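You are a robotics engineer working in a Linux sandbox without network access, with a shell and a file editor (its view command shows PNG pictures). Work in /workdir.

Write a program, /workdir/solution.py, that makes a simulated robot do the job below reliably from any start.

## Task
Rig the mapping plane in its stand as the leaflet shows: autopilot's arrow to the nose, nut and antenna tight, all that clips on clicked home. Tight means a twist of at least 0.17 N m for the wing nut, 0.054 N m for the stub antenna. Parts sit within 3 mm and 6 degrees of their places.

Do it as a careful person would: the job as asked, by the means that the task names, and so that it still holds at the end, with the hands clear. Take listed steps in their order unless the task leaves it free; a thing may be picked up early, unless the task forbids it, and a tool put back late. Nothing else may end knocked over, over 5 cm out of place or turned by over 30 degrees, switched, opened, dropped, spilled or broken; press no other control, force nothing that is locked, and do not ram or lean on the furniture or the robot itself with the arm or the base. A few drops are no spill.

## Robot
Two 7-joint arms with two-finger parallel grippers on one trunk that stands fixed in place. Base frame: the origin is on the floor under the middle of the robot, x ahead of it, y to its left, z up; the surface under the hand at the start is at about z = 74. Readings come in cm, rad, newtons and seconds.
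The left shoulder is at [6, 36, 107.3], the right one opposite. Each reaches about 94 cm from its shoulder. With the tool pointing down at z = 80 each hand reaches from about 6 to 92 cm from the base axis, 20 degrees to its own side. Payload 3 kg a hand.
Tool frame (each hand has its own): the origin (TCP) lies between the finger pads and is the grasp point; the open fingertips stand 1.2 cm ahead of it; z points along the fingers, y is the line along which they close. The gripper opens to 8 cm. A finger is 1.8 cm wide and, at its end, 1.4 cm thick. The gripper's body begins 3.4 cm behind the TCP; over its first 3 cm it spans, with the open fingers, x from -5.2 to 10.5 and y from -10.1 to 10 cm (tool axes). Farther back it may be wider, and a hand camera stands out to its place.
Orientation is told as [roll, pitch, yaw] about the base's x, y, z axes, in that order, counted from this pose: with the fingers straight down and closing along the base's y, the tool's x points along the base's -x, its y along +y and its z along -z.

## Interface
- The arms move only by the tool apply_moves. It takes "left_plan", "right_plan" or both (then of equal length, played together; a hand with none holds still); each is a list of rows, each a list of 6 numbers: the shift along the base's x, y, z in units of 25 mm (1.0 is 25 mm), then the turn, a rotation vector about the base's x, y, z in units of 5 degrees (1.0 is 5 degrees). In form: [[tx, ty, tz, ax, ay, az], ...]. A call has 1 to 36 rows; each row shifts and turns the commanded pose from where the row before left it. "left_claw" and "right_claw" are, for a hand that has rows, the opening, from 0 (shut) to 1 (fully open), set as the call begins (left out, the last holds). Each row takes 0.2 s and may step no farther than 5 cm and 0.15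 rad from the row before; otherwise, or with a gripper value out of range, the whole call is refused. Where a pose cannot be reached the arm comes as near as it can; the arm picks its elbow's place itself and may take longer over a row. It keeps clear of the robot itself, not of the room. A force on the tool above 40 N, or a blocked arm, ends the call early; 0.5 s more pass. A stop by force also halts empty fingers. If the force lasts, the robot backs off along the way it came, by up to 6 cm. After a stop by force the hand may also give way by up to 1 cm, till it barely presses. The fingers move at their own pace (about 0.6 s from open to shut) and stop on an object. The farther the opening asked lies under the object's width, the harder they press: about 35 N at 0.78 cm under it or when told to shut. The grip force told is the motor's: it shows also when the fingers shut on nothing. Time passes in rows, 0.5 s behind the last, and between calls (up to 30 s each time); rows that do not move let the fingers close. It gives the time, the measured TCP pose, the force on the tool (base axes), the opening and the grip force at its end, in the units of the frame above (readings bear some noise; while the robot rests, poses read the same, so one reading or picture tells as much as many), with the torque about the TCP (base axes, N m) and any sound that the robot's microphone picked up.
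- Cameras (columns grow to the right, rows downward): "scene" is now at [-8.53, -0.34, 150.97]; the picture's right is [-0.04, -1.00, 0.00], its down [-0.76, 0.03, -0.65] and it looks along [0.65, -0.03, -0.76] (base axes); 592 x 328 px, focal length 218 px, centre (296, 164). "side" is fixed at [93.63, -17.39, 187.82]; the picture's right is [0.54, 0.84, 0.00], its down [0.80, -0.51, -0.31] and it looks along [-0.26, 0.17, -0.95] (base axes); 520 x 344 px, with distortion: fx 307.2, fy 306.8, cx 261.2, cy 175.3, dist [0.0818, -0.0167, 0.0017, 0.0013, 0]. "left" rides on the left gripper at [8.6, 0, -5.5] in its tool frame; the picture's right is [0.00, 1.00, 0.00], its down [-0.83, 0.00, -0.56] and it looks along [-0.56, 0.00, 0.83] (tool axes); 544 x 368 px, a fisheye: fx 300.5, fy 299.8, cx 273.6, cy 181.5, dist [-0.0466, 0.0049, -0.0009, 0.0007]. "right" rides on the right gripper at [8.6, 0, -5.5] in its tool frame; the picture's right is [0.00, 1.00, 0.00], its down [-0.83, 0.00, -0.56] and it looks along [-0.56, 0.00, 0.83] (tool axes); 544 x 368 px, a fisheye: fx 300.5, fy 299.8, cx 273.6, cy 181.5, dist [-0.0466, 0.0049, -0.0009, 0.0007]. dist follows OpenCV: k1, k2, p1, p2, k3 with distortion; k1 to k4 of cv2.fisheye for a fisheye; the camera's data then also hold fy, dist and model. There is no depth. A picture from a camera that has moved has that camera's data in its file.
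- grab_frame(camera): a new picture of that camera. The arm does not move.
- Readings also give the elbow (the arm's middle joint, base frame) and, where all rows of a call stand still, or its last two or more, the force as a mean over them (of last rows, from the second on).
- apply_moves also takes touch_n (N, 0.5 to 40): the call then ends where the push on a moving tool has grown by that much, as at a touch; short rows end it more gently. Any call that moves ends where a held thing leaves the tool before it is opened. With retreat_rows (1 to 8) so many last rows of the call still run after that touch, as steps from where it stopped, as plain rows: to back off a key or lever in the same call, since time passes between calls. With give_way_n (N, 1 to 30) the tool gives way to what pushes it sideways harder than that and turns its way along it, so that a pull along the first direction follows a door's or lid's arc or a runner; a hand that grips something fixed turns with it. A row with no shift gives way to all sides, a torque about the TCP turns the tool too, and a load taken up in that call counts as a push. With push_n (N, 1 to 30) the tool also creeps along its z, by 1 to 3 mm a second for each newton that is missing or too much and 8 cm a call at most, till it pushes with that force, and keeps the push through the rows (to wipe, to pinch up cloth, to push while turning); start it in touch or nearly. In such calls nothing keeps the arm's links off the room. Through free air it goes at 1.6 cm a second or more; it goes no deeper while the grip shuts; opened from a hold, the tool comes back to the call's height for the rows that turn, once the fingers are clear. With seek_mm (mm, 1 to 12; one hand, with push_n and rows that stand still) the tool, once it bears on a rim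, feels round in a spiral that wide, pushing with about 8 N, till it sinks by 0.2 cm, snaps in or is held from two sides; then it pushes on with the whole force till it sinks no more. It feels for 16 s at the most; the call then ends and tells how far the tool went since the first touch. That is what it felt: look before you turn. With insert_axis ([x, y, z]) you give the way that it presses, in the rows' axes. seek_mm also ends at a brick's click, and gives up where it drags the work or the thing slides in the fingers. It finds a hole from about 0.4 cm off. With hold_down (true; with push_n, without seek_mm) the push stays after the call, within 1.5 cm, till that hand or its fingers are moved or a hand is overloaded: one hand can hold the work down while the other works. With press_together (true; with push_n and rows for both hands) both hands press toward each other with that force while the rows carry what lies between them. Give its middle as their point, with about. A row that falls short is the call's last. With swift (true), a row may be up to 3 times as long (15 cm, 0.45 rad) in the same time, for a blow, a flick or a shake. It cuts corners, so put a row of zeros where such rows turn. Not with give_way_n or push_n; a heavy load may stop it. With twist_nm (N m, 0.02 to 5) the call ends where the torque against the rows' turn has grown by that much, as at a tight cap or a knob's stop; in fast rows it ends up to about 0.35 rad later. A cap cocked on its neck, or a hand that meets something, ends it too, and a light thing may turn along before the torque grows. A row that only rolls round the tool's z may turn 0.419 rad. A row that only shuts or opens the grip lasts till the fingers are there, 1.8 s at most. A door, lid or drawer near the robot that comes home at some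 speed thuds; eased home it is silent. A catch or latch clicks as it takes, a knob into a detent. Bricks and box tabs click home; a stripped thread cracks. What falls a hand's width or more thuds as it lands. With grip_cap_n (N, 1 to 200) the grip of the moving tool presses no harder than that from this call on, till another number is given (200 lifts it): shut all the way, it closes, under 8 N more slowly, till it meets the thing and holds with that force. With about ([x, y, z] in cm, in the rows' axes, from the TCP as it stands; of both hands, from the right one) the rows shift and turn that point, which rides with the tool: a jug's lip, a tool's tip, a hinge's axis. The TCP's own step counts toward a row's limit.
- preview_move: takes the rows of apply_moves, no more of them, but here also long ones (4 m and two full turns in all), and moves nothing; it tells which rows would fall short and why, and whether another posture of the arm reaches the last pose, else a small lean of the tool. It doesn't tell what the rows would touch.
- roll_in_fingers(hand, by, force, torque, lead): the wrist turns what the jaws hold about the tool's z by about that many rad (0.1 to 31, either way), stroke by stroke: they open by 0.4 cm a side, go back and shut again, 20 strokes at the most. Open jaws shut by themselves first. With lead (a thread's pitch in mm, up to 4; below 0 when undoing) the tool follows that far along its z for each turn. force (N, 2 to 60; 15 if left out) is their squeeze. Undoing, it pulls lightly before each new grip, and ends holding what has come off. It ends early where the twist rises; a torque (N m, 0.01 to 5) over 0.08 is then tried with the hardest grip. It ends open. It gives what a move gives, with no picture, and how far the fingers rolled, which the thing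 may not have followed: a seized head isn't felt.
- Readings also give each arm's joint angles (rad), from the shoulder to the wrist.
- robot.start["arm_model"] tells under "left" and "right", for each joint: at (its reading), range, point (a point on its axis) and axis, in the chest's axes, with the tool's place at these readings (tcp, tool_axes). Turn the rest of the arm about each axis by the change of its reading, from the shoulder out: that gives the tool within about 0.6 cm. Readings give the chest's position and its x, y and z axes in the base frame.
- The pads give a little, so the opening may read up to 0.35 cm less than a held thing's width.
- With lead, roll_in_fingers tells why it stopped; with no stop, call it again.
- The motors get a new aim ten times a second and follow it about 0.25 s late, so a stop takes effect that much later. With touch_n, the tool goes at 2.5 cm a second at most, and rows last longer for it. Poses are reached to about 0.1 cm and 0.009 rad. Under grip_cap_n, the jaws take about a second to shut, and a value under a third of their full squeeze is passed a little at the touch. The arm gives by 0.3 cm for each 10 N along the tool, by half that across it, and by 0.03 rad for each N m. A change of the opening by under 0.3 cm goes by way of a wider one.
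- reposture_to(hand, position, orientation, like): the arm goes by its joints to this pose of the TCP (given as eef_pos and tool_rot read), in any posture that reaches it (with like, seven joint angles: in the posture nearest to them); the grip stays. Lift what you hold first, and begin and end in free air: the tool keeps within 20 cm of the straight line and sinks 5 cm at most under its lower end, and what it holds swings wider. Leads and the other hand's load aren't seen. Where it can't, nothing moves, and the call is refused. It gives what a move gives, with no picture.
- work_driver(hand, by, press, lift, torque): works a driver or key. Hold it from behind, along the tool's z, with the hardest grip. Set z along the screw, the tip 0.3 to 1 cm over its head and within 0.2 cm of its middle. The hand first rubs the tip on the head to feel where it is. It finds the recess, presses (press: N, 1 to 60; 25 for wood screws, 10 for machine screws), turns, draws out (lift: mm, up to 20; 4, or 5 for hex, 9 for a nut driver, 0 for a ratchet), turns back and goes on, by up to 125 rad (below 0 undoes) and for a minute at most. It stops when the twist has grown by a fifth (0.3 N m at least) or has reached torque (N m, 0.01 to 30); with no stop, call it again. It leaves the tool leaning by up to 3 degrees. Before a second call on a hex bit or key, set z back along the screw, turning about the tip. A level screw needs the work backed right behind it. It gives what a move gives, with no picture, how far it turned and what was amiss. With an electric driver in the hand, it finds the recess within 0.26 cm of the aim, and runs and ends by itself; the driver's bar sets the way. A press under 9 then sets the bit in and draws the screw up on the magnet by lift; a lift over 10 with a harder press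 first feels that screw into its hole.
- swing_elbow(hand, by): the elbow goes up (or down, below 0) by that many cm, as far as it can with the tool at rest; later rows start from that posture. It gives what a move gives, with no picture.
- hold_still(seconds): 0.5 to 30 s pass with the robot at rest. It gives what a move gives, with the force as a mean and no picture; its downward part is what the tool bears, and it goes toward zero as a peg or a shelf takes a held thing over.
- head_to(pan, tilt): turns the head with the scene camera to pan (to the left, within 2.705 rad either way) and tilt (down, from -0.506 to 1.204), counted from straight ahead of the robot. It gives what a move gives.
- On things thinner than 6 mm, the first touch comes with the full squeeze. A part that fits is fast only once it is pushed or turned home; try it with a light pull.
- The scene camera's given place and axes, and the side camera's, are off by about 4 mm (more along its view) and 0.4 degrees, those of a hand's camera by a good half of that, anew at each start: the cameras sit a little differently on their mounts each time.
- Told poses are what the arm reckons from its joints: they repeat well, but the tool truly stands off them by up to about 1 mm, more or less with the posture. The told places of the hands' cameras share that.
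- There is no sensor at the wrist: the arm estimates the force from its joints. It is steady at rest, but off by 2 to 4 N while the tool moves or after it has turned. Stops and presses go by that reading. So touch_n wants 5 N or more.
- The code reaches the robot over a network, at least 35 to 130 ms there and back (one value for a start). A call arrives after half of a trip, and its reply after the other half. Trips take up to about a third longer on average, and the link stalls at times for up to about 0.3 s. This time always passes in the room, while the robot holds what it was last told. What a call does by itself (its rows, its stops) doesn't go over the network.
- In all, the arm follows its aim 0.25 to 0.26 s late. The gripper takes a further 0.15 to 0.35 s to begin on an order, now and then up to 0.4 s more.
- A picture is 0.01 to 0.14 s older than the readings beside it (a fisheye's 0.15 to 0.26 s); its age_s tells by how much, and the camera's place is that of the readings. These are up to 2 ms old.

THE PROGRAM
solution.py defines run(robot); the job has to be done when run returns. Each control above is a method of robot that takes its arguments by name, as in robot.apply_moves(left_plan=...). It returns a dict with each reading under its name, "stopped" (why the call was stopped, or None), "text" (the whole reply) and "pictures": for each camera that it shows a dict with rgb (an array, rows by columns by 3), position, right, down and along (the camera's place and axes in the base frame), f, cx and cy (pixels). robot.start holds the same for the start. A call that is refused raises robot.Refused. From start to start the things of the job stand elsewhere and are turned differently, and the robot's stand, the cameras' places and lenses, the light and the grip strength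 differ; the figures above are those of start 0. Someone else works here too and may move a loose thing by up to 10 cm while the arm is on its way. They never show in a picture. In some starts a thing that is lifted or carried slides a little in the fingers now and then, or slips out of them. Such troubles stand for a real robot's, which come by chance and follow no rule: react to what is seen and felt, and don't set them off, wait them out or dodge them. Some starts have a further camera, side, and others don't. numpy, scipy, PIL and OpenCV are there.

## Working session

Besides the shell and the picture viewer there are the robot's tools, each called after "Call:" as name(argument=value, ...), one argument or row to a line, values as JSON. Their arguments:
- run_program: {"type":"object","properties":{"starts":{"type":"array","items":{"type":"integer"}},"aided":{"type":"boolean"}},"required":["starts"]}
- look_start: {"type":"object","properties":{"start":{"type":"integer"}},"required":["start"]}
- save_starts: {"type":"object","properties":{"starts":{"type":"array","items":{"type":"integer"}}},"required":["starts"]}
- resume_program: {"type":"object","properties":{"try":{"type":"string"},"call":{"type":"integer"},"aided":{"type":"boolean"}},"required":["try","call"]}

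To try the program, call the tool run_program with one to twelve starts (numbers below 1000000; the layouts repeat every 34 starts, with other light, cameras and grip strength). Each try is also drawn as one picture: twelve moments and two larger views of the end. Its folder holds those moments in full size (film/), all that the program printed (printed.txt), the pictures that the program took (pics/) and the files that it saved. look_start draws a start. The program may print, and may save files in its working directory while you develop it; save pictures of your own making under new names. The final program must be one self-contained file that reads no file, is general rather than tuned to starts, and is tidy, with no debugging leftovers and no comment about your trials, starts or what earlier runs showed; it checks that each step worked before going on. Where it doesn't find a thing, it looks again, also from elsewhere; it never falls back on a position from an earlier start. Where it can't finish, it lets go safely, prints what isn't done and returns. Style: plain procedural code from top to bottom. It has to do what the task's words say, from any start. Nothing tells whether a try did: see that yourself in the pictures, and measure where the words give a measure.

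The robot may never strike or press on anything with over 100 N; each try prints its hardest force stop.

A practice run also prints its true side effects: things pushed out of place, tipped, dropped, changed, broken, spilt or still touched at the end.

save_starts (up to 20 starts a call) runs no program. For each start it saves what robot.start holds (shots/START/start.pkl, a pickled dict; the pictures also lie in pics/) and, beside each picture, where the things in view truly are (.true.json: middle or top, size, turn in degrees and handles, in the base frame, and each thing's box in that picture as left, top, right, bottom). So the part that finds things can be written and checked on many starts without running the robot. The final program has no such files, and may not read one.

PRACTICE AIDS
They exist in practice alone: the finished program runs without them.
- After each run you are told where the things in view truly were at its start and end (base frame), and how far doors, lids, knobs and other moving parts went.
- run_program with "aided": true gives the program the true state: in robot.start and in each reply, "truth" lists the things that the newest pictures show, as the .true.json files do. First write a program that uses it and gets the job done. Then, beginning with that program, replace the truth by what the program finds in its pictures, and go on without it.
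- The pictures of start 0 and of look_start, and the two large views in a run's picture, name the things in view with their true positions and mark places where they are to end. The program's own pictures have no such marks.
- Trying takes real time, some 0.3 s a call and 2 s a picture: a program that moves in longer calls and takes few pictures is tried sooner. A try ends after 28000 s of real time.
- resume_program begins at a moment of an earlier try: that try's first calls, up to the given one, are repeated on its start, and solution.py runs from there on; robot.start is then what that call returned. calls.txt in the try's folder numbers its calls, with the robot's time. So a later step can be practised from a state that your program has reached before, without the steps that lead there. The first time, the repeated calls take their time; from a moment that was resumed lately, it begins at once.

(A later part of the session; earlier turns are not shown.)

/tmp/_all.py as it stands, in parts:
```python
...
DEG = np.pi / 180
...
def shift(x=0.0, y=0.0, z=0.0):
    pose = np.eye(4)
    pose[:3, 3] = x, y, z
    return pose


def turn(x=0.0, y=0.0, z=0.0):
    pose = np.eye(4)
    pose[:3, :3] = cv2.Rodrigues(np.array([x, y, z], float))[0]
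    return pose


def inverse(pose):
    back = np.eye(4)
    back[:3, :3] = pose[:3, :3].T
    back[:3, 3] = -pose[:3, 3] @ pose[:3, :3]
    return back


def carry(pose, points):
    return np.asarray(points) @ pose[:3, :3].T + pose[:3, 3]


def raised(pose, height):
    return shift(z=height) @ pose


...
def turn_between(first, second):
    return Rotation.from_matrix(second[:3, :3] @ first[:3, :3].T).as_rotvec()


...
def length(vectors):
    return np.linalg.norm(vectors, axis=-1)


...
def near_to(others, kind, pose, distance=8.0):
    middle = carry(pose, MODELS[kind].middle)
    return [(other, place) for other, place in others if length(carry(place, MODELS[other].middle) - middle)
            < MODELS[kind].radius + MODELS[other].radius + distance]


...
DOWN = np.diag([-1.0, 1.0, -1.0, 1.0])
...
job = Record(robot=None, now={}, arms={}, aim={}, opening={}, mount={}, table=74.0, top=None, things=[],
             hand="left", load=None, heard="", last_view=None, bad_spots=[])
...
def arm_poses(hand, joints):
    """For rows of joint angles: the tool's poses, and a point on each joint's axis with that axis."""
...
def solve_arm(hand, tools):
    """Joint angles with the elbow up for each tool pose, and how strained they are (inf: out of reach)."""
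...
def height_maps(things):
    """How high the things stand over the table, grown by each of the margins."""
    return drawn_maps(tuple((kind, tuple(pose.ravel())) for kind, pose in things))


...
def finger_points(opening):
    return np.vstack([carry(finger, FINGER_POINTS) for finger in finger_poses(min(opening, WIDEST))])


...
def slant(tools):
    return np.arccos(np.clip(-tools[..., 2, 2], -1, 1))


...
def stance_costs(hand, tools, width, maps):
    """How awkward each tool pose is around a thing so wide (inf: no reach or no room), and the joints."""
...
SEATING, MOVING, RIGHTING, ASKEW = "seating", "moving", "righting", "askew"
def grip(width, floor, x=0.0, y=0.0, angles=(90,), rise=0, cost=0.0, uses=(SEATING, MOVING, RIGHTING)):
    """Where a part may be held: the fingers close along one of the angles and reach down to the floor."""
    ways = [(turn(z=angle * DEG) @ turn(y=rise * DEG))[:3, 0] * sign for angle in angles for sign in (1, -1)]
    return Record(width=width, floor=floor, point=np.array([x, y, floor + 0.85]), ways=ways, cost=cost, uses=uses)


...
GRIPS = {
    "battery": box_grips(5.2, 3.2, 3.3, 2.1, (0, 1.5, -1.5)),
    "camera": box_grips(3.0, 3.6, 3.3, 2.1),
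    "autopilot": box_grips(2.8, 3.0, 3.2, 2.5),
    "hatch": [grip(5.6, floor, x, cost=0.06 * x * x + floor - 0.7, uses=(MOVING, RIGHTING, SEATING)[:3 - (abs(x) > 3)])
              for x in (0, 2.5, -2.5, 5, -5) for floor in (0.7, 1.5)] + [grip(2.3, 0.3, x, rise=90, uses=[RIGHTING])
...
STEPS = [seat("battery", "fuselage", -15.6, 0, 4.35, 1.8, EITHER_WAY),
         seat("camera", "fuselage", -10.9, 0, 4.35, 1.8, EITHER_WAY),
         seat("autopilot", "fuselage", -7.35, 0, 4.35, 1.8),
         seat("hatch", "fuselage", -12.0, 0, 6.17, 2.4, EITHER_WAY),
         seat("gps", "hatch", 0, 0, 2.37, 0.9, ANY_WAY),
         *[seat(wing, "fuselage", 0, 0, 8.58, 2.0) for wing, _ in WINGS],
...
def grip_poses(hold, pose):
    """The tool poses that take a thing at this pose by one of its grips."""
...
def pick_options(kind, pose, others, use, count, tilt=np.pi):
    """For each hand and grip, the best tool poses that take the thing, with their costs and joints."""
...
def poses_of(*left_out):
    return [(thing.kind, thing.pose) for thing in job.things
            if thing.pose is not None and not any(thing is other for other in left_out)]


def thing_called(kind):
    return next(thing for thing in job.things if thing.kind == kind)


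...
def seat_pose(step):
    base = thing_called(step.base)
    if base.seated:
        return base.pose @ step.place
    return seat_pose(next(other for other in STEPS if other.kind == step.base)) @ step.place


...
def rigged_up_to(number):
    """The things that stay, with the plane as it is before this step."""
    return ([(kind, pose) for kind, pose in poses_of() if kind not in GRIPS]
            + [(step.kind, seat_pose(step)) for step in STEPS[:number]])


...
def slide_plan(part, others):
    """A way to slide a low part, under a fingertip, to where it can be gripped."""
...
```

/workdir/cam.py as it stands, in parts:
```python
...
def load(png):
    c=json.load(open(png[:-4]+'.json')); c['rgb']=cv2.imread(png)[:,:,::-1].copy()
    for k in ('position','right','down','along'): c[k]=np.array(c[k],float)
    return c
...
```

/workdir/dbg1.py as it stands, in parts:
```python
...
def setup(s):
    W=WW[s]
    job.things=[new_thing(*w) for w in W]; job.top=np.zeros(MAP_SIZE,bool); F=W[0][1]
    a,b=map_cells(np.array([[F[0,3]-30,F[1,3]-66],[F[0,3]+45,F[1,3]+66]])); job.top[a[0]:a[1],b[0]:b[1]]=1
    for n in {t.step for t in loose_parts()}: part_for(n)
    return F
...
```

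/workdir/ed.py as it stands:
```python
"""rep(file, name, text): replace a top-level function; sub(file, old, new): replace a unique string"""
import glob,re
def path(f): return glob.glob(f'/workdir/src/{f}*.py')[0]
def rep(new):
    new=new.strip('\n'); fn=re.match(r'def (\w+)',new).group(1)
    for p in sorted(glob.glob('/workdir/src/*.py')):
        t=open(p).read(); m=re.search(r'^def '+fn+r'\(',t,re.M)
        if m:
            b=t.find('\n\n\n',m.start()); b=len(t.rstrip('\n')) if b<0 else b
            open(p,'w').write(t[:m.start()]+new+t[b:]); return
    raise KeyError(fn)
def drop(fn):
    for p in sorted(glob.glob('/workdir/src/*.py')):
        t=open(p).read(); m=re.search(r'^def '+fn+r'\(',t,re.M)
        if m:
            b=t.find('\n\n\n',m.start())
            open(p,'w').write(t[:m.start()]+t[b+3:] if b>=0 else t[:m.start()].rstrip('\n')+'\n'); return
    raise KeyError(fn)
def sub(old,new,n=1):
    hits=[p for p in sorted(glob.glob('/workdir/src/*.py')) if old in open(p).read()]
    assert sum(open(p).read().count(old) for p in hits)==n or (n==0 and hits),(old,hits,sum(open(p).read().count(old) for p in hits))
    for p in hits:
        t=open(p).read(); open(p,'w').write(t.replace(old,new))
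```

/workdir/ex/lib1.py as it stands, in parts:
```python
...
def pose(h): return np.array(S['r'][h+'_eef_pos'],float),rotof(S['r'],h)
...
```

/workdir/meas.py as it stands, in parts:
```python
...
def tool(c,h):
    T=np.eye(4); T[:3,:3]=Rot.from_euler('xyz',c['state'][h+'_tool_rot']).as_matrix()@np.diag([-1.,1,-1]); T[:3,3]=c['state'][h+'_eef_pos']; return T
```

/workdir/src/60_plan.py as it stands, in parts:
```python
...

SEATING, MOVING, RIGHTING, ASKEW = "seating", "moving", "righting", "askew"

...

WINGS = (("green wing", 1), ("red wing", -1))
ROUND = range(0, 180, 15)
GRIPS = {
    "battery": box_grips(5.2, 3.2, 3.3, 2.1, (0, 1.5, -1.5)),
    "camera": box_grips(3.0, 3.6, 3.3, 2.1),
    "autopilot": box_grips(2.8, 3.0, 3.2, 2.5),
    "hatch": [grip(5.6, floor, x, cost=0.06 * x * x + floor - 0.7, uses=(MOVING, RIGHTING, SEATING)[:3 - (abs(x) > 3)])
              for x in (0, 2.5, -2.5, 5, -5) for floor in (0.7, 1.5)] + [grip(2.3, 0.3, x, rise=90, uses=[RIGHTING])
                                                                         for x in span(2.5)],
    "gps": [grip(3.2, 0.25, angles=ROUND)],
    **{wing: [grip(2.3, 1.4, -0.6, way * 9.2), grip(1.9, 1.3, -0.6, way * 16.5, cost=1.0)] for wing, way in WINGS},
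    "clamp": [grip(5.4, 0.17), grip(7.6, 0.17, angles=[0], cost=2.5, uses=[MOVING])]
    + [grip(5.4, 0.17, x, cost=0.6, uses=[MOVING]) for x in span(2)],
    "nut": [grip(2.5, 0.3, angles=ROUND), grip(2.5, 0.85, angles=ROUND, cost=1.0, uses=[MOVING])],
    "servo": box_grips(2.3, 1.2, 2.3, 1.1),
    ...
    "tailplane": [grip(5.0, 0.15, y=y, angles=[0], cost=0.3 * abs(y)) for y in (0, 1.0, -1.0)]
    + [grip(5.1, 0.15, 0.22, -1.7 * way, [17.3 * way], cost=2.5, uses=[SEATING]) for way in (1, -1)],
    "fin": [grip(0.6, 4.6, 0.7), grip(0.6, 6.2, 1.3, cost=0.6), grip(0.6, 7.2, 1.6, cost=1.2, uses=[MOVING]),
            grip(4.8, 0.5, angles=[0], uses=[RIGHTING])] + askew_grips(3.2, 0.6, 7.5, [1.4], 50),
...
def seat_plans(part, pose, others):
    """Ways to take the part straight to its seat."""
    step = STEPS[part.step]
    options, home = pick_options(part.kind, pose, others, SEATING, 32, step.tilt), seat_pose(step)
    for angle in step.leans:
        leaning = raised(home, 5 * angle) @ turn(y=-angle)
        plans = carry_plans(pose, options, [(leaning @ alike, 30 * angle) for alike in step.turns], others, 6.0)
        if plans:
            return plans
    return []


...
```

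```bash
cd /workdir && cat st.sh; ./st.sh 013_start95 15 | tail -n 75 | cut -c1-220
```

```text
#!/bin/bash
# st.sh RUN STEP : log of one step
awk -v s="==== step $2 " 'index($0,"==== step")==1{f=(index($0,s)==1)} f' runs/$1/log.txt | sed 's/ tight .*//; s/| hardest press.*//'
  #782 1842s l reposture_to [37.01 50.01 112.00] F [-1.2 -1.1 0.3] w 7.99 G0
  #783 1846s r 14 claw=1.0 [49.94 -41.09 95.82] F [-0.6 0.0 -0.2] w 7.99 G0
  view 218
  #785 1853s r 31 claw=1.0 [43.18 -41.66 95.80] F [-4.5 -3.6 1.0] w 7.99 G0
joints off [-0.45 -0.04 0.49 -0.00 0.25 0.02 -0.18]
  #786 1855s r reposture_to [43.21 -41.56 95.78] F [-3.8 -2.6 0.2] w 7.99 G0
  view 219
  #788 1859s r 19 claw=1.0 [42.94 -48.31 95.79] F [-1.6 -0.2 0.4] w 7.99 G0
  view 220
looked for tailplane 0 (0.17 0.10 0.09) False
  #790 1862s r 8 [36.97 -50.11 111.96] F [-2.9 0.2 1.4] w 7.99 G0
  #791 1866s l 18 claw=1.0 [78.88 44.84 95.73] F [-1.0 1.4 0.9] w 7.99 G0
  view 221
  #793 1871s l 19 claw=1.0 [73.12 48.38 95.77] F [-0.4 -0.6 -0.1] w 7.99 G0
  view 222
  #795 1875s l 19 claw=1.0 [72.87 41.70 95.78] F [-1.1 -3.4 -1.2] w 7.99 G0
joints off [0.48 0.07 -0.57 -0.01 0.34 0.04 -0.20]
  #796 1877s l reposture_to [72.87 41.74 95.78] F [-0.8 -4.6 -2.1] w 7.99 G0
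  view 223
looked for tailplane 0 (0.35 0.34 0.23) [53.12 72.19 74.01]
  #798 1884s l 31 claw=1.0 [57.28 67.95 91.44] F [-1.4 1.2 1.0] w 7.99 G0
  view 224
  #800 1888s l 12 claw=1.0 [53.43 75.08 91.50] F [-0.7 0.0 -0.9] w 7.99 G0
  view 225
  #802 1892s l 16 claw=1.0 [50.44 72.46 91.46] F [-0.8 -2.1 -1.2] w 7.99 G0
  view 226
  #804 1896s l 16 claw=1.0 [53.07 69.40 91.49] F [-1.0 -4.0 -1.0] w 7.99 G0
  view 227
examined tailplane 0.13 [52.77 72.44 74.36] up [-0.00 -0.01 1.00] ((0.13 0) (0.07 0) (0.02 0) (0.02 0))
  #806 1904s l 36 claw=1.0 [78.87 15.04 95.95] F [-0.7 2.0 1.1] w 7.99 G0
  #807 1905s l 2 [78.89 15.04 95.87] F [-0.6 1.5 0.2] w 7.99 G0
joints off [-0.38 0.10 0.62 -0.02 -0.50 0.07 0.21]
  #808 1907s l reposture_to [78.88 14.75 95.76] F [-1.8 1.7 -0.2] w 7.99 G0
  view 228
  #810 1912s l 19 claw=1.0 [73.21 18.40 95.77] F [-1.4 -1.2 -0.2] w 7.99 G0
  view 229
  #812 1916s l 19 claw=1.0 [72.84 11.66 95.80] F [0.1 -4.2 -1.0] w 7.99 G0
joints off [0.53 0.13 -0.70 -0.02 0.50 0.08 -0.26]
  #813 1918s l reposture_to [72.88 11.72 95.88] F [-0.4 -3.9 -2.2] w 7.99 G0
  view 230
looked for tailplane 0 (0.41 0.27) [89.58 7.99 74.20]
  #815 1927s l 35 claw=1.0 [88.10 7.71 87.98] F [-0.9 1.5 1.5] w 7.99 G0
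joints off [-0.23 0.06 0.44 -0.05 -0.52 0.11 0.18]
  #816 1928s l reposture_to [88.11 7.79 88.20] F [-0.7 1.1 0.7] w 7.99 G0
  view 231
  #818 1931s l 9 claw=1.0 [83.98 15.51 89.65] F [-0.1 0.1 0.2] w 7.99 G0
  view 232
  #820 1934s l 9 claw=1.0 [74.08 7.77 88.23] F [-1.2 2.5 0.9] w 7.99 G0
  view 233
  #822 1937s l 9 claw=1.0 [85.60 -0.98 88.14] F [-1.1 1.3 0.0] w 7.99 G0
  view 234
examined tailplane 0.05 [89.40 7.76 74.57] up [-0.00 0.00 1.00] ((0.05 0) (0.04 0) (0.03 0) (0.03 0))
  #824 1943s l 22 [36.97 49.93 111.97] F [-0.5 -0.7 -0.9] w 7.99 G0
  #825 1947s r 18 claw=1.0 [78.83 -15.23 95.80] F [-1.8 2.6 -1.6] w 7.99 G0
  view 235
  #827 1955s r 34 claw=1.0 [73.16 -11.62 95.76] F [-3.7 -1.6 1.8] w 7.99 G0
joints off [0.61 0.19 -0.85 -0.02 0.63 0.12 -0.33]
  #828 1957s r reposture_to [73.22 -11.56 95.83] F [-5.1 -2.7 -0.8] w 7.99 G0
  view 236
  #830 1962s r 19 claw=1.0 [72.89 -18.31 95.78] F [-1.9 -0.1 2.1] w 7.99 G0
  view 237
looked for tailplane 0 (0.28 0.08) False
  #832 1967s r 19 claw=1.0 [78.90 -45.35 95.79] F [-1.9 1.9 -0.6] w 7.99 G0
joints off [-0.40 0.08 0.56 -0.02 -0.42 0.05 0.20]
  #833 1968s r reposture_to [78.88 -45.22 95.80] F [-0.8 1.8 -0.2] w 7.99 G0
  view 238
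  #835 1976s r 34 claw=1.0 [73.15 -41.58 95.80] F [-2.2 -2.3 0.6] w 7.99 G0
joints off [0.59 0.12 -0.71 -0.02 0.45 0.07 -0.26]
  #836 1978s r reposture_to [73.26 -41.62 95.82] F [-3.9 -3.6 -1.4] w 7.99 G0
  view 239
  #838 1982s r 19 claw=1.0 [72.95 -48.27 95.82] F [-2.3 0.9 -0.4] w 7.99 G0
  view 240
looked for tailplane 0 (0.28 0.27 0.24) False
  #840 1986s r 13 [36.98 -49.98 112.03] F [-1.8 0.3 0.3] w 7.99 G0
==== end cpu 419 real 2954
```

```bash
cd /workdir && ./st.sh 013_start86 15 | tail -n 30 | cut -c1-220; echo ------; ./st.sh 013_start88 15 | tail -n 22 | cut -c1-220
```

```text
  #537 1047s r 6 [85.57 -57.53 78.17] F [-1.6 -1.8 0.3] w 5.60 G0
  view 145
refit tailplane [-0.00 -0.02 -0.07] [-0.08 0.11 -0.04] 0.93 seen 0.94
  #539 1050s r 6 touch_n=10 [85.56 -57.54 75.70] F [0.9 1.9 1.8] w 5.60 G0
  #540 1052s r 2 claw=0.0 [85.57 -57.54 75.69] F [1.4 1.8 3.5] w 4.92 G34
  #541 1054s r 3 [85.51 -57.53 78.60] F [1.5 1.5 -0.6] w 4.92 G34
  #542 1058s r 20 [83.31 1.40 93.73] F [-0.7 2.4 1.8] w 4.92 G34
  view 146
in hand tailplane wide [0.09 -0.03 -0.03] [0.15 0.06 0.34] 0.38
refit fuselage [0.10 0.14 0.05] [-0.00 -0.01 -0.00] 0.70 seen 0.16
  #544 1060s r 5 [86.40 1.49 88.99] F [-2.2 0.9 2.6] w 4.92 G34
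  view 147
in hand tailplane wide [0.07 -0.02 -0.02] [0.24 0.05 0.33] 0.36
refit fuselage [-0.02 0.03 -0.01] [-0.00 0.01 -0.01] 0.63 seen 0.16
  #546 1062s r 5 [86.39 1.59 87.29] F [-0.5 1.7 3.1] w 4.92 G34
miss [0.00 0.00 0.08] [0.01 0.04 0.30]
  #547 1063s r 2 [86.39 1.52 87.09] F [-0.4 1.7 2.4] w 4.92 G34
above [0.01 -0.07 2.27]
  #548 1067s r 29 touch_n=6 [86.46 1.64 85.05] F [3.7 1.3 -1.5] w 4.92 G34 | row 18 (right): touch
touch [0.08 0.05 1.36]
  #549 1084s r 4 push_n=10 seek_mm=3 [86.50 1.68 84.17] F [-1.9 -2.3 6.6] w 4.92 G34 | the right tool went since the first touch: [0.03, 0.05, -0.81]
seek [0.10 0.06 0.51]
  #550 1086s r 2 grip_cap_n=200 claw=0.71 [86.46 1.67 84.22] F [1.3 -0.2 -1.5] w 5.72 G0
  #551 1088s r 5 [86.63 1.76 90.67] F [0.8 1.3 0.6] w 5.72 G0
mended [0.13 0.08 -0.50] [-0.45 -0.26 0.07]
  #552 1088s r 1 [86.63 1.75 90.64] F [0.3 0.6 0.3] w 5.72 G0
  #553 1089s r 2 [86.49 1.61 91.15] F [0.6 0.4 0.2] w 5.72 G0
  view 148
refit fuselage [-0.09 -0.00 -0.04] [-0.01 0.01 0.00] 0.62 seen 0.12
sits [0.03 -0.02 -0.02] [-0.09 -0.28 -0.25] (0.88 0.79) 
------
  #602 1226s r 21 [76.03 -4.37 92.81] F [-0.1 -1.9 -0.2] w 4.93 G20
  view 168
in hand tailplane wide [-0.08 -0.01 -0.13] [-1.89 -0.03 2.00] 0.59
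SLID
refit fuselage [-0.02 0.03 -0.02] [0.00 0.01 -0.17] 0.66 seen 0.18
  #604 1229s r 9 [86.58 -3.44 87.95] F [1.0 -1.4 0.3] w 4.93 G19
  view 169
in hand tailplane wide [-0.01 -0.00 0.01] [-0.11 0.20 -0.06] 0.69
refit fuselage [0.03 0.01 -0.05] [-0.00 0.01 -0.10] 0.75 seen 0.18
  #606 1231s r 5 [86.60 -3.48 86.35] F [1.3 -1.8 0.4] w 4.93 G20
miss [-0.05 0.05 -0.05] [0.01 0.03 -0.16]
  #607 1232s r 2 [86.58 -3.48 85.94] F [0.9 -1.1 0.8] w 4.93 G19
above [0.02 -0.05 2.19]
  #608 1236s r 23 touch_n=6 [86.60 -3.43 83.69] F [-1.3 -0.4 0.9] w 4.93 G19 | row 20 (right): touch
touch [0.04 0.00 0.29]
  #609 1238s r 6 [86.66 -3.39 83.57] F [-1.4 0.5 7.3] w 4.93 G20
  #610 1239s r 1 [86.58 -3.42 83.61] F [1.6 -0.1 -0.8] w 4.93 G20
  #611 1240s r 2 grip_cap_n=200 claw=0.72 [86.60 -3.41 83.69] F [-0.6 -1.3 0.2] w 5.83 G0
  #612 1242s r 5 [86.61 -3.41 90.65] F [0.2 0.8 -0.2] w 5.83 G0
  view 170
refit fuselage [-0.03 0.03 0.02] [0.01 -0.01 -0.11] 0.90 seen 0.09
sits [0.02 0.05 0.20] [-0.11 0.15 0.00] (0.99 0.90) 
```

```bash
cd /workdir && ./st.sh 013_start95 15 | grep -E "^(pick|touch|seek|sits|TROUBLE|above|SLID)|grip_cap|push_n" | cut -c1-200 | tail -n 42; ls runs/013_start95; ls runs/013_start95/film | head -20
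```

```text
pick tailplane right cost -1.50 [0.00 0.00 1.00] w 5.00  tilt 8.00 to [56.00 -58.04 74.00] lean 0.12 0.00
  #531 1161s r 2 grip_cap_n=200 claw=0.72 [55.78 -58.01 75.41] F [-3.2 1.0 0.1] w 5.74 G0
pick tailplane right cost -1.51 [0.00 0.00 1.00] w 5.00  tilt 8.00 to [56.00 -58.04 74.00] lean 0.06 0.00
  #546 1210s r 2 grip_cap_n=200 claw=0.72 [55.78 -58.05 75.49] F [-2.1 -0.8 -1.1] w 5.74 G0
pick tailplane right cost -1.51 [0.00 0.00 1.00] w 5.00  tilt 8.00 to [56.00 -58.04 74.00] lean 0.11 0.00
  #561 1260s r 2 grip_cap_n=200 claw=0.72 [55.78 -57.97 75.42] F [-0.1 1.8 -0.2] w 5.74 G0
pick tailplane right cost -1.51 [0.00 0.00 1.00] w 5.00  tilt 8.00 to [56.00 -58.04 74.00] lean 0.05 0.00
  #576 1308s r 2 grip_cap_n=200 claw=0.72 [55.86 -57.98 75.45] F [1.4 1.1 -1.5] w 5.74 G0
pick tailplane right cost -1.51 [0.00 0.00 1.00] w 5.00  tilt 8.00 to [56.00 -58.04 74.00] lean 0.04 0.00
  #591 1354s r 2 grip_cap_n=200 claw=0.72 [55.96 -57.95 75.39] F [0.5 -1.1 -1.6] w 5.74 G0
pick tailplane right cost -1.51 [0.00 0.00 1.00] w 5.00  tilt 8.00 to [56.00 -58.04 74.00] lean 0.10 0.00
  #606 1404s r 2 grip_cap_n=200 claw=0.72 [55.83 -57.96 75.42] F [-1.2 -0.3 1.8] w 5.74 G0
pick tailplane right cost -1.51 [0.00 0.00 1.00] w 5.00  tilt 8.00 to [56.00 -58.04 74.00] lean 0.08 0.00
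  #621 1448s r 2 grip_cap_n=200 claw=0.72 [55.90 -58.01 75.45] F [0.2 -1.1 0.4] w 5.74 G0
pick tailplane right cost -1.51 [0.00 0.00 1.00] w 5.00  tilt 8.00 to [56.00 -58.04 74.00] lean 0.08 0.00
  #636 1496s r 2 grip_cap_n=200 claw=0.72 [55.96 -58.06 75.48] F [-1.6 0.9 -0.2] w 5.74 G0
pick tailplane right cost -1.51 [0.00 0.00 1.00] w 5.00  tilt 8.00 to [56.00 -58.04 74.00] lean 0.09 0.00
  #651 1543s r 2 grip_cap_n=200 claw=0.72 [55.86 -58.02 75.41] F [0.7 1.8 -0.6] w 5.74 G0
pick tailplane right cost -1.51 [0.00 0.00 1.00] w 5.00  tilt 8.00 to [56.00 -58.04 74.00] lean 0.08 0.00
  #666 1590s r 2 grip_cap_n=200 claw=0.72 [55.90 -58.01 75.44] F [-1.5 -0.8 0.3] w 5.74 G0
pick tailplane right cost 14.52 [0.00 -1.00 1.00] w 5.00  tilt 30.00 to [86.41 -0.14 83.37] lean 0.03 15.10
above [-0.01 -0.00 2.30]
touch [0.02 -0.00 1.54]
  #684 1636s r 4 push_n=10 seek_mm=3 [86.13 -1.00 84.45] F [-1.4 -2.9 6.5] w 4.92 G35 | the right tool went since the first touch: [0.02, 0.15, -0.47]
seek [0.02 0.15 1.01]
  #685 1638s r 2 grip_cap_n=200 claw=0.71 [86.11 -1.03 84.47] F [-1.5 0.0 3.0] w 5.71 G0
sits [0.09 -0.00 1.00] [0.08 -9.87 0.03] (0.94 0.86) 
sits [0.10 -0.01 0.99] [0.03 -10.53 -0.00] (0.95 0.87) 
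TROUBLE the tailplane does not sit right
  #697 1656s r 2 grip_cap_n=200 claw=1.0 [79.83 -1.69 97.28] F [-2.5 -0.5 0.6] w 7.99 G0
pick tailplane left cost 17.21 [0.22 -1.70 1.00] w 5.10  tilt 46.86 to [86.50 0.14 82.75] lean 10.69 9.16
SLID
SLID
above [-0.06 0.00 2.24]
touch [0.02 0.09 1.19]
  #715 1688s l 2 grip_cap_n=200 claw=0.71 [86.18 -0.90 85.78] F [-1.4 -0.3 0.9] w 5.71 G0
sits [0.04 0.02 0.35] [-0.70 -3.21 1.36] (0.02 -0.05) 
sits [0.07 0.47 0.17] [-4.74 -11.51 -0.26] (0.04 -0.04) 
TROUBLE the tailplane does not sit right
  #725 1711s r 2 grip_cap_n=200 claw=1.0 [84.46 -3.09 97.43] F [-1.1 0.6 1.0] w 7.99 G0
TROUBLE there is no way to get at the tailplane
  #744 1753s l 2 grip_cap_n=200 claw=1.0 [80.31 0.89 89.45] F [-1.0 1.0 0.9] w 7.99 G0
calls.txt
film
film.png
log.txt
pics
printed.txt
solution.py
state00.pkl
state01.pkl
state02.pkl
state03.pkl
state04.pkl
state05.pkl
state06.pkl
state07.pkl
state08.pkl
state09.pkl
state10.pkl
state11.pkl
state12.pkl
state13.pkl
state14.pkl
state15.pkl
v001.png
v002.png
v003.png
v004.png
v005.png
v006.png
v007.png
v008.png
v009.png
v010.png
v011.png
v012.png
v013.png
v014.png
v015.png
v016.png
v017.png
v018.png
v019.png
v020.png
v021.png
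v022.png
v023.png
v024.png
v025.png
v026.png
v027.png
v028.png
v029.png
v030.png
v031.png
v032.png
v033.png
v034.png
v035.png
v036.png
v037.png
v038.png
v039.png
v040.png
v041.png
v042.png
v043.png
v044.png
v045.png
v046.png
v047.png
v048.png
v049.png
v050.png
v051.png
v052.png
v053.png
v054.png
v055.png
v056.png
v057.png
v058.png
v059.png
v060.png
v061.png
v062.png
v063.png
v064.png
v065.png
v066.png
v067.png
v068.png
v069.png
v070.png
v071.png
v072.png
v073.png
v074.png
v075.png
v076.png
v077.png
v078.png
v079.png
v080.png
v081.png
v082.png
v083.png
v084.png
v085.png
v086.png
v087.png
v088.png
v089.png
v090.png
v091.png
v092.png
v093.png
v094.png
v095.png
v096.png
v097.png
v098.png
v099.png
v100.png
v101.png
v102.png
v103.png
v104.png
v105.png
v106.png
v107.png
v108.png
v109.png
v110.png
v111.png
v112.png
v113.png
v114.png
v115.png
v116.png
v117.png
v118.png
v119.png
v120.png
v121.png
v122.png
v123.png
v124.png
v125.png
v126.png
v127.png
v128.png
v129.png
v130.png
v131.png
v132.png
v133.png
v134.png
v135.png
v136.png
v137.png
v138.png
v139.png
v140.png
v141.png
v142.png
v143.png
v144.png
v145.png
v146.png
v147.png
v148.png
v149.png
v150.png
v151.png
v152.png
v153.png
v154.png
v155.png
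v156.png
v157.png
v158.png
v159.png
v160.png
v161.png
v162.png
v163.png
v164.png
v165.png
v166.png
v167.png
v168.png
v169.png
v170.png
v171.png
v172.png
v173.png
v174.png
v175.png
v176.png
v177.png
v178.png
v179.png
v180.png
v181.png
v182.png
v183.png
v184.png
v185.png
v186.png
v187.png
v188.png
v189.png
v190.png
v191.png
v192.png
v193.png
v194.png
v195.png
v196.png
v197.png
v198.png
v199.png
v200.png
v201.png
v202.png
v203.png
v204.png
v205.png
v206.png
v207.png
v208.png
v209.png
v210.png
v211.png
v212.png
v213.png
v214.png
v215.png
v216.png
v217.png
v218.png
v219.png
v220.png
v221.png
v222.png
v223.png
v224.png
v225.png
v226.png
v227.png
v228.png
v229.png
v230.png
v231.png
v232.png
v233.png
v234.png
v235.png
v236.png
v237.png
v238.png
v239.png
v240.png
views.pkl
00_0s.png
01_43s.png
02_96s.png
03_137s.png
04_253s.png
05_374s.png
06_638s.png
07_917s.png
08_1153s.png
09_1387s.png
10_1747s.png
11_1986s.png
```

```bash
cd /workdir && cat dbg1.py; cat dev.py; python - <<'E'
import pickle,numpy as np
WW=pickle.load(open('/workdir/worlds.pkl','rb'))
for s,W in sorted(WW.items()):
    F=W[0][1]; print(s, F[:2,3].round(1), round(np.degrees(np.arctan2(F[1,0],F[0,0])),1), end=' | ')
E
```

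```text
from sim import *
def setup(s):
    W=WW[s]
    job.things=[new_thing(*w) for w in W]; job.top=np.zeros(MAP_SIZE,bool); F=W[0][1]
    a,b=map_cells(np.array([[F[0,3]-30,F[1,3]-66],[F[0,3]+45,F[1,3]+66]])); job.top[a[0]:a[1],b[0]:b[1]]=1
    for n in {t.step for t in loose_parts()}: part_for(n)
    return F
if __name__=='__main__':
  for s in sorted(WW):
    F=setup(s); out=[]
    for p in loose_parts():
        c=pick_cost(p.kind,p.pose,rigged_up_to(0))
        if c>3:
            L=inverse(F)@p.pose
            out.append('%s %.1f (%.1f,%.1f,%.0f°)'%(p.kind,c,L[0,3],L[1,3],heading(L)/DEG))
    print(s,F[:2,3].round(),out,flush=True)
import os
os.environ['OPENBLAS_NUM_THREADS']='1'
import glob,pickle,re,sys,time,numpy as np,cv2
from meas import stack,frame,gam
np.set_printoptions(precision=3,suppress=True,linewidth=170)
def source(upto='99'):
    return ''.join(open(f).read() for f in sorted(glob.glob('/workdir/src/*.py')) if os.path.basename(f)[:2]<=upto)
open('/tmp/_all.py','w').write(source()); exec(compile(source(),'/tmp/_all.py','exec'))
def tool_of(st,h):
    T=np.eye(4); T[:3,:3]=Rotation.from_euler('xyz',st[h+'_tool_rot']).as_matrix()@np.diag([-1.,1,-1]); T[:3,3]=st[h+'_eef_pos']; return T
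def mkview(c,mount=None):
    h=c['hand']; T=tool_of(c['state'],h)
    v=Record(image=c['rgb'],tool=T,pose=T@(MOUNT if mount is None else mount[h]),lens=[float(x) for x in (c['f'],c['fy'],c['cx'],c['cy'],*c['dist'])],fingers=finger_poses(c['state'][h+'_gripper_width']),hand=h,state=c['state'],tag=c.get('tag'),load=[])
    v.table=table_colour(v.image)
    return v
def loadviews(path,mount=None): return [mkview(c,mount) for c in pickle.load(open(glob.glob(f'/workdir/runs/{path}*/shots.pkl')[0],'rb'))]
def overlay(view,items,size=400,others=(),box=None,g=0.7,pad=12):
    cs=[c for c in (edge_cues(view,k,p,others,3) for k,p in items) if c]
    if not cs and box is None: return np.zeros((10,10,3),np.uint8)
    if box is None:
        px=np.vstack([c.pixels for c in cs]); x0,y0=np.maximum(px.min(0)-pad,0).astype(int); x1,y1=np.minimum(px.max(0)+pad,[544,368]).astype(int)
    else: x0,y0,x1,y1=box
    sc=size/max(x1-x0,(y1-y0)); im=cv2.resize(gam(view.image[y0:y1,x0:x1],g),None,fx=sc,fy=sc,interpolation=cv2.INTER_CUBIC)
    for c in cs:
        ok=(c.strength*(abs(c.offsets)<1)).max(1)>.3
        for p,o in zip(c.pixels,ok):
            x,y=np.round((p-[x0,y0]+.5)*sc-.5).astype(int)
            if 0<=y<im.shape[0]-1 and 0<=x<im.shape[1]-1: im[y:y+1+(sc>1.3),x:x+1+(sc>1.3)]=(0,255,0) if o else (255,0,255)
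    return im
KIND={'autopilot':'autopilot','bay hatch':'hatch','gps puck':'gps','green-banded wing':'green wing','red-banded wing':'red wing','mapping camera':'camera','motor pod':'pod','plane battery':'battery','stub antenna':'antenna','tail fin':'fin','tailplane':'tailplane','wing clamp':'clamp','wing nut':'nut','wing servo':'servo','winglet':'winglet'}
def true_things(s):
    from tr import truth
    out=[]
    for t in truth(s%34):
        k=KIND[t['name']]; p=frame(*t['centre'],t['yaw']+90)@shift(*-MODELS[k].middle)
        if t['tilt']==0: p[2,3]=t['foot_top_z'][0]
        out.append((k,p,t['tilt']))
    return out
def note(*a): print(*a)
def rundir(name): return sorted(glob.glob(f'/workdir/runs/{name}*') if '_' not in name else glob.glob(f'/workdir/runs/{name}'))[0]
def runviews(name):
    d=rundir(name); out={}
    with open(d+'/views.pkl','rb') as f:
        while True:
            try: v=Record(**pickle.load(f))
            except EOFError: break
            out[v.number]=v
    S=sorted(glob.glob(d+'/state*.pkl')); mount=pickle.load(open(S[0],'rb'))[0]['mount'] if S else {h:MOUNT for h in HANDS}
    job.mount=mount
    class L(dict):
        def __getitem__(s,k):
            v=dict.__getitem__(s,k)
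            if v.image is None: v.image=np.ascontiguousarray(cv2.imread(d+'/v%03d.png'%k)[:,:,::-1]); v.pose=v.tool@mount[v.hand]
            return v
    return L(out)
def loadstate(name,k): vars(job).update(pickle.load(open(rundir(name)+'/state%02d.pkl'%k,'rb'))[0])
0 [60.5 10.1] 0.1 | 1 [60.5 -5. ] 0.1 | 2 [65.4 -5.2] 0.0 | 3 [55.5  0. ] 0.3 | 4 [60.5 -0.2] -0.0 | 5 [50.5  5. ] -0.1 | 6 [60.4 -0. ] -0.1 | 7 [65.5 -5.1] -0.0 | 8 [60.6 -5. ] 0.2 | 9 [55.5  9.9] 0.1 | 10 [50.4  4.9] 0.1 | 11 [60.5 -5.1] -0.1 | 12 [60.6  5. ] 0.0 | 13 [60.5 -0. ] 0.0 | 14 [55.4 -5.3] -0.1 | 15 [55.5 10. ] -0.0 | 16 [65.4 -5. ] 0.0 | 17 [70.5 -0. ] 0.0 | 18 [70.5 -0.1] -0.1 | 19 [60.5  4.9] -0.1 | 20 [70.6 -5.2] -0.0 | 21 [60.6 -5.2] 0.2 | 22 [55.3  0. ] 0.0 | 23 [65.4  9.9] -0.1 | 24 [60.4 15. ] -0.1 | 25 [60.5 -5.1] 0.2 | 26 [60.4 -5. ] -0.1 | 27 [70.4 -0. ] -0.1 | 28 [65.3 -5.1] -0.2 | 29 [60.4 -4.9] -0.0 | 30 [60.7 -5.1] -0.2 | 31 [50.6  4.9] -0.0 | 32 [60.6  9.9] 0.0 | 33 [60.5 -0.1] -0.1 | 
```

```bash
cd /workdir && cat > t1.py <<'E'
from dbg1 import *
setup(18)
a=job.arms['right']; print(a.points, a.axes, a.ranges, a.at, a.tool[:3,3])
for r in range(78,96,1):
    T=shift(r*np.cos(20*DEG),-r*np.sin(20*DEG),80)@DOWN
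    j,s=solve_arm('right',[T]); print(r,j[0].round(2),s)
    if s[0]==np.inf: break
E
python t1.py; grep -n -i -E "reach|elbow" notes* 2>/dev/null | head; ls
```

```text
[[  6.   -36.     0.  ]
 [  6.   -36.     0.  ]
 [  1.82 -37.48  31.29]
 [  9.2  -33.98  32.44]
 [ 43.58 -17.92  22.3 ]
 [ 43.58 -17.92  22.3 ]
 [ 51.59 -14.21  11.62]] [[ 0.     0.     1.   ]
 [-0.333  0.943  0.   ]
 [-0.132 -0.047  0.99 ]
 [-0.427  0.904 -0.014]
 [ 0.808  0.374 -0.455]
 [-0.42   0.908  0.001]
 [ 0.001  0.002 -1.   ]] [[-2.862  2.862]
 [-1.728  1.728]
 [-2.862  2.862]
 [ 0.105  3.037]
 [-2.862  2.862]
 [-0.576  3.124]
 [-3.648  2.077]] [ 0.34  -0.141  0.102  2.183  0.017  1.096  0.434] [ 51.6  -14.19   1.62]
78 [0.14 0.76 0.   1.67 0.   0.71 0.14] [0.]
79 [0.13 0.79 0.   1.62 0.   0.73 0.13] [0.]
80 [0.12 0.81 0.   1.58 0.   0.75 0.12] [0.]
81 [0.12 0.84 0.   1.53 0.   0.78 0.12] [0.]
82 [0.11 0.86 0.   1.48 0.   0.8  0.11] [0.]
83 [ 0.11  0.89  0.    1.42 -0.    0.82  0.11] [0.]
84 [ 0.1   0.92  0.    1.37 -0.    0.85  0.1 ] [0.]
85 [ 0.09  0.95  0.    1.31 -0.    0.88  0.09] [0.]
86 [ 0.09  0.99  0.    1.24 -0.    0.91  0.09] [0.]
87 [ 0.08  1.03  0.    1.17 -0.    0.94  0.08] [0.]
88 [ 0.08  1.07  0.    1.1  -0.    0.98  0.08] [0.]
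89 [ 0.07  1.11  0.    1.01 -0.    1.02  0.07] [0.032]
90 [ 0.07  1.17 -0.    0.9  -0.    1.07  0.07] [0.195]
91 [ 0.06  1.25 -0.    0.76 -0.    1.13  0.06] [0.63]
92 [ 0.06  1.34 -0.    0.68 -0.    1.21  0.06] [inf]
ba.py
ba2.py
build.py
cam.py
col.py
col2.py
crop.py
d1.py
d2.py
d3.py
d4.py
dbg1.py
dbg2.py
dbg3.py
dbg4.py
dbg5.py
dbg6.py
dev.py
devtail.py
dims.py
e1.py
e2.py
e3.py
e4.py
e5.py
e6.py
e7.py
e8.py
e9.py
ed.py
ex
ex.py
exp1.py
exp2.py
he0.pkl
leaf.py
lf.py
lf2.py
lf3.py
lt1.py
lt2.py
m.pkl
m0.pkl
meas.py
mkworld.py
ov.py
pics
runs
sh.py
shots
sim.py
sm.py
solution.py
src
src_bak1
st.sh
start0
t1.py
tr.py
up.py
v
w0.pkl
worlds.pkl
```

```bash
cd /workdir && cat > t1.py <<'E'
from dbg1 import *
from scipy.optimize import minimize
F=setup(18)
step=STEPS[15]; home=seat_pose(step)
def best_elbow(hand,T,q3max):
    j0=solve_arm(hand,[T])[0][0]; a=job.arms[hand]
    def con(q):
        P=arm_poses(hand,q[None])[0][0]
        return np.r_[(P-T)[:3,3]/30,turn_between(P,T)]
    b=[tuple(r) for r in a.ranges]; b[2]=(-q3max,q3max); b[3]=(0.5,3)
    r=minimize(lambda q:-q[3]+0.01*q[2]**2,j0,constraints={'type':'eq','fun':con},bounds=b,method='SLSQP',options={'maxiter':80})
    return r.x,length(con(r.x))
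for hold in GRIPS['tailplane'][2:4]:
  for tl in (30,41,46):
    for L in (0,4,7,9,11,13):
        goal=raised(home,5*L*DEG)@turn(y=-L*DEG)
        tools=grip_poses(hold,home)
        tools=[t for t in tools if abs(slant(t)/DEG-tl)<1 and t[1,2]>0 and t[2,0]>0]
        T=goal@inverse(home)@tools[0]
        j,s=solve_arm('right',[T])
        out=[]
        for m in (0.01,0.5,1.0):
            q,e=best_elbow('right',T,m); out.append(str(q[2:6].round(2)) if e<1e-4 else '-')
        print(hold.point[:2],tl,L,'%.2f'%s[0],*out)
E
python t1.py; grep -B1 -A6 "^#549\|^549" runs/013_start86/calls.txt | head -12 | cut -c1-200
```

```text
[ 0. -1.] 30 0 inf - - -
[ 0. -1.] 30 4 inf - - -
[ 0. -1.] 30 7 inf - - -
[ 0. -1.] 30 9 inf - - -
[ 0. -1.] 30 11 inf - - -
[ 0. -1.] 30 13 inf - - -
[ 0. -1.] 41 0 inf - - -
[ 0. -1.] 41 4 inf - - -
[ 0. -1.] 41 7 inf - - -
[ 0. -1.] 41 9 inf - - -
[ 0. -1.] 41 11 inf - - -
[ 0. -1.] 41 13 inf - [0.5  0.53 0.23 0.87] [0.67 0.54 0.03 0.86]
[ 0. -1.] 46 0 inf - - -
[ 0. -1.] 46 4 inf - - -
[ 0. -1.] 46 7 inf - - -
[ 0. -1.] 46 9 inf - - -
[ 0. -1.] 46 11 inf - - -
[ 0. -1.] 46 13 inf - - -
[ 0.22 -1.7 ] 30 0 inf - - -
[ 0.22 -1.7 ] 30 4 inf - - -
[ 0.22 -1.7 ] 30 7 inf - - -
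[ 0.22 -1.7 ] 30 9 inf - - -
[ 0.22 -1.7 ] 30 11 inf - - -
[ 0.22 -1.7 ] 30 13 inf - - -
[ 0.22 -1.7 ] 41 0 inf - - -
[ 0.22 -1.7 ] 41 4 inf - - -
[ 0.22 -1.7 ] 41 7 inf - - -
[ 0.22 -1.7 ] 41 9 inf - - -
[ 0.22 -1.7 ] 41 11 inf - - -
[ 0.22 -1.7 ] 41 13 inf - - -
[ 0.22 -1.7 ] 46 0 inf - - -
[ 0.22 -1.7 ] 46 4 inf - - -
[ 0.22 -1.7 ] 46 7 inf - - -
[ 0.22 -1.7 ] 46 9 inf - - -
[ 0.22 -1.7 ] 46 11 inf - - -
[ 0.22 -1.7 ] 46 13 inf - - -
548 1066.7 s apply_moves
549 1083.9 s apply_moves
550 1086.1 s apply_moves
551 1087.6 s apply_moves
552 1088.3 s apply_moves
553 1089.3 s apply_moves
554 1089.3 s grab_frame
555 1093.5 s apply_moves
```

```bash
cd /workdir && sed -i "s/GRIPS\['tailplane'\]\[2:4\]/GRIPS['tailplane'][4:5]/; s/for tl in (30,41,46)/for tl in (36,46,54)/" t1.py && python t1.py; grep -E "^pick tailplane" runs/013_start86/log.txt; grep -n "joint" devtail.py | head
```

```text
[0.22 1.7 ] 36 0 inf - - -
[0.22 1.7 ] 36 4 inf - - -
[0.22 1.7 ] 36 7 inf - - -
[0.22 1.7 ] 36 9 inf [0.01 0.62 0.66 0.71] [0.5  0.66 0.06 0.65] [0.52 0.66 0.03 0.65]
[0.22 1.7 ] 36 11 1.20 [0.01 0.71 0.7  0.64] [0.5  0.75 0.06 0.57] [0.52 0.75 0.03 0.57]
[0.22 1.7 ] 36 13 0.83 [0.01 0.78 0.73 0.59] [0.5  0.82 0.07 0.5 ] [0.53 0.82 0.03 0.5 ]
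[0.22 1.7 ] 46 0 inf - - -
[0.22 1.7 ] 46 4 inf - [0.5  0.54 0.31 0.71] [0.72 0.56 0.03 0.69]
[0.22 1.7 ] 46 7 inf [0.01 0.66 0.95 0.7 ] [0.5  0.72 0.36 0.59] [0.73 0.73 0.05 0.57]
[0.22 1.7 ] 46 9 1.14 [0.01 0.73 0.99 0.66] [0.5  0.78 0.4  0.54] [0.74 0.8  0.04 0.51]
[0.22 1.7 ] 46 11 0.94 [0.01 0.77 1.04 0.62] [0.5  0.83 0.43 0.49] [0.75 0.85 0.04 0.46]
[0.22 1.7 ] 46 13 0.82 [0.01 0.81 1.08 0.59] [0.5  0.87 0.48 0.44] [0.76 0.89 0.04 0.41]
[0.22 1.7 ] 54 0 inf - - -
[0.22 1.7 ] 54 4 inf [0.01 0.6  1.12 0.76] [0.5  0.66 0.58 0.64] [0.89 0.69 0.05 0.59]
[0.22 1.7 ] 54 7 1.42 [0.01 0.7  1.19 0.71] [0.5  0.75 0.64 0.58] [0.9  0.79 0.05 0.51]
[0.22 1.7 ] 54 9 1.22 [0.01 0.74 1.24 0.69] [0.5  0.79 0.69 0.54] [0.92 0.83 0.05 0.46]
[0.22 1.7 ] 54 11 1.08 [0.01 0.78 1.28 0.66] [0.5  0.83 0.73 0.51] [0.93 0.87 0.05 0.42]
[0.22 1.7 ] 54 13 1.00 [0.01 0.81 1.32 0.64] [0.5  0.86 0.78 0.48] [0.95 0.91 0.04 0.38]
pick tailplane right cost 0.57 [0.00 -1.00 1.00] w 5.00  tilt 16.00 to [84.02 -58.04 74.00] lean 0.13 0.00
pick tailplane right cost 14.66 [0.22 1.70 1.00] w 5.10  tilt 30.00 to [86.49 -0.18 83.10] lean 0.09 12.95
22:    extra = [l for l in r["text"].split("\n") if not (l.startswith(_SKIP) and (l.split(":")[0] in r or "joints allow" in l or l.startswith("stops")))]
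```

```bash
cd /workdir && cp -r src src_bak2 && python - <<'E'
from ed import *
sub('SEATING, MOVING, RIGHTING, ASKEW = "seating", "moving", "righting", "askew"',
    'SEATING, MOVING, RIGHTING, ASKEW, PRESSING = "seating", "moving", "righting", "askew", "pressing"')
sub('''WINGS = (("green wing", 1), ("red wing", -1))
ROUND = range(0, 180, 15)
''','''ROUND = range(0, 180, 15)


def disc_grips(wide, floor):
    return [grip(wide, floor, angles=ROUND)] + [
        grip(wide + 0.03 * abs(rise), 0.15, angles=ROUND, rise=rise, cost=0.08 * abs(rise), uses=[ASKEW])
        for rise in (6, -6, 11, -11, 15, -15)]


WINGS = (("green wing", 1), ("red wing", -1))
''')
sub('"gps": [grip(3.2, 0.25, angles=ROUND)],','"gps": disc_grips(3.2, 0.25),')
sub('"nut": [grip(2.5, 0.3, angles=ROUND), grip(2.5, 0.85,','"nut": disc_grips(2.5, 0.3) + [grip(2.5, 0.85,')
sub('''    + [grip(5.1, 0.15, 0.22, -1.7 * way, [17.3 * way], cost=2.5, uses=[SEATING]) for way in (1, -1)],''',
'''    + [grip(5.1, 0.15, 0.22, -1.7 * way, [17.3 * way], cost=2.5, uses=[SEATING]) for way in (1, -1)]
    + [grip(1.0, 0.8, 0.4, uses=[PRESSING])],''')
sub('(leaning @ alike, 30 * angle)','(leaning @ alike, 60 * angle)')
E
cat > t1.py <<'E'
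from dbg1 import *
F=setup(17)
p=thing_called('nut'); print(p.pose[:3,3])
for n in (0,8):
  for use in (MOVING,ASKEW):
    for o in pick_options('nut',p.pose,rigged_up_to(n),use,2): 
        T=o.tools[0]; f=carry(T,finger_points(2.5)); h=len(f)//2
        print(n,use,o.hand,o.costs,slant(o.tools)/DEG,o.hold.width,T[:3,1], f[:h,2].min()-74, f[h:,2].min()-74)
E
python t1.py
```

```text
[87.6  6.6 74. ]
```

```bash
cd /workdir && cat > t1.py <<'E'
from dbg1 import *
F=setup(17)
p=thing_called('nut'); print(p.pose[:3,3])
print([(k,P[:3,3].round(1)) for k,P in near_to(poses_of(p),'nut',p.pose)])
maps=height_maps(rigged_up_to(0))
for rise in (0,6,11,15,20,25,30):
  for floor in (0.15,0.85):
    res=[]
    for sg in (1,-1):
        h=grip(2.5,floor,angles=range(0,180,5),rise=rise*sg)
        T=grip_poses(h,p.pose)
        c,j=stance_costs('left',T,2.6,maps)
        res+=[(round(c[k],1),int(slant(T[k])/DEG),T[k][:3,1].round(2).tolist()) for k in np.argsort(c)[:1] if c[k]<np.inf]
    print(rise,floor,res)
pl=slide_plan(p,poses_of(p)); print(pl.way,(p.pose@pl.tool))
E
python t1.py; grep -A9 "^slide" runs/013_start85/log.txt | head -34 | cut -c1-190
```

```text
[87.6  6.6 74. ]
[('fuselage', array([70.5, -0. , 74. ])), ('stand', array([70.5, -0. , 74. ])), ('leaflet', array([96.6, -1.6, 74.3])), ('hatch', array([85.1, 13.9, 74. ]))]
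0 0.15 []
0 0.85 []
6 0.15 [(np.float64(2.7), 46, [-0.91, -0.4, -0.1])]
6 0.85 [(np.float64(2.6), 46, [-0.91, -0.4, -0.1])]
11 0.15 [(np.float64(1.7), 47, [-0.93, -0.32, -0.19])]
11 0.85 [(np.float64(1.6), 47, [-0.93, -0.32, -0.19])]
15 0.15 [(np.float64(1.6), 38, [0.94, 0.23, 0.26])]
15 0.85 [(np.float64(1.6), 38, [0.94, 0.23, 0.26])]
20 0.15 [(np.float64(1.2), 35, [0.93, 0.15, 0.34])]
20 0.85 [(np.float64(1.2), 35, [0.93, 0.15, 0.34])]
25 0.15 []
25 0.85 []
30 0.15 []
30 0.85 []
slide tailplane right [-4.60 -4.60 0.00] tilt 19.91
  #109 184s r 26 claw=0.0 [89.13 -20.33 88.19] F [-4.5 5.0 -2.1] w 0.00 G25
joints off [-0.26 0.06 0.47 -0.02 -0.55 0.05 0.22]
  #110 186s r reposture_to [89.13 -20.22 88.32] F [-3.8 5.7 -3.4] w 0.00 G25
  view 36
refit tailplane [-0.05 0.10 -0.06] [-0.01 0.13 0.02] 0.98 seen 1.00
  #112 188s r 6 [89.07 -20.13 79.25] F [-3.3 5.8 -1.9] w 0.00 G25
  view 37
refit tailplane [-0.01 0.01 -0.03] [0.01 0.14 -0.00] 0.01 seen 1.00
TROUBLE the tailplane is not where it was
--
slide nut left [-3.44 8.31 0.00] tilt 32.10
  #151 274s l 17 claw=0.0 [87.96 7.38 89.01] F [-0.9 1.2 2.0] w 0.00 G26
  view 49
refit nut [0.04 0.11 0.01] [-0.02 -0.01 0.58] 0.92 seen 1.00
  #153 276s l 6 [88.01 7.55 80.04] F [-1.8 2.1 1.9] w 0.00 G27
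  view 50
refit nut [0.02 -0.00 -0.04] [0.12 0.09 1.10] 0.96 seen 1.00
  #155 277s l 3 [88.04 7.50 77.68] F [-1.5 0.7 1.2] w 0.00 G27
  #156 280s l 10 touch_n=6 [88.04 7.55 77.17] F [0.6 0.2 1.7] w 0.00 G27 | row 8 (left): touch
  #157 286s l 26 push_n=7 [84.70 15.49 75.65] F [1.5 -6.3 7.9] w 0.00 G27
--
slide nut left [-3.44 8.31 0.00] tilt 37.69
  #183 354s l 23 claw=0.0 [88.67 7.82 88.97] F [0.5 0.3 -0.5] w 0.00 G29
  view 59
refit nut [-0.03 0.03 0.03] [-0.02 -0.00 -0.39] 0.95 seen 0.81
  #185 356s l 6 [88.63 7.82 80.07] F [0.1 1.3 1.2] w 0.00 G29
  view 60
refit nut [0.01 -0.00 -0.01] [-0.09 -0.05 -1.23] 0.94 seen 1.00
  #187 357s l 3 [88.59 7.84 77.61] F [1.3 1.3 1.2] w 0.00 G28
  #188 359s l 10 touch_n=6 [88.65 7.86 77.16] F [0.6 -0.9 1.6] w 0.00 G29 | row 8 (left): touch
  #189 365s l 26 push_n=7 [85.31 16.07 75.74] F [-0.1 -4.8 7.1] w 0.00 G29
--
slide nut left [0.00 9.00 0.00] tilt 37.69Traceback (most recent call last):
  File "/workdir/t1.py", line 15, in <module>
    pl=slide_plan(p,poses_of(p)); print(pl.way,(p.pose@pl.tool))
                                        ^^^^^^
AttributeError: 'NoneType' object has no attribute 'way'
```

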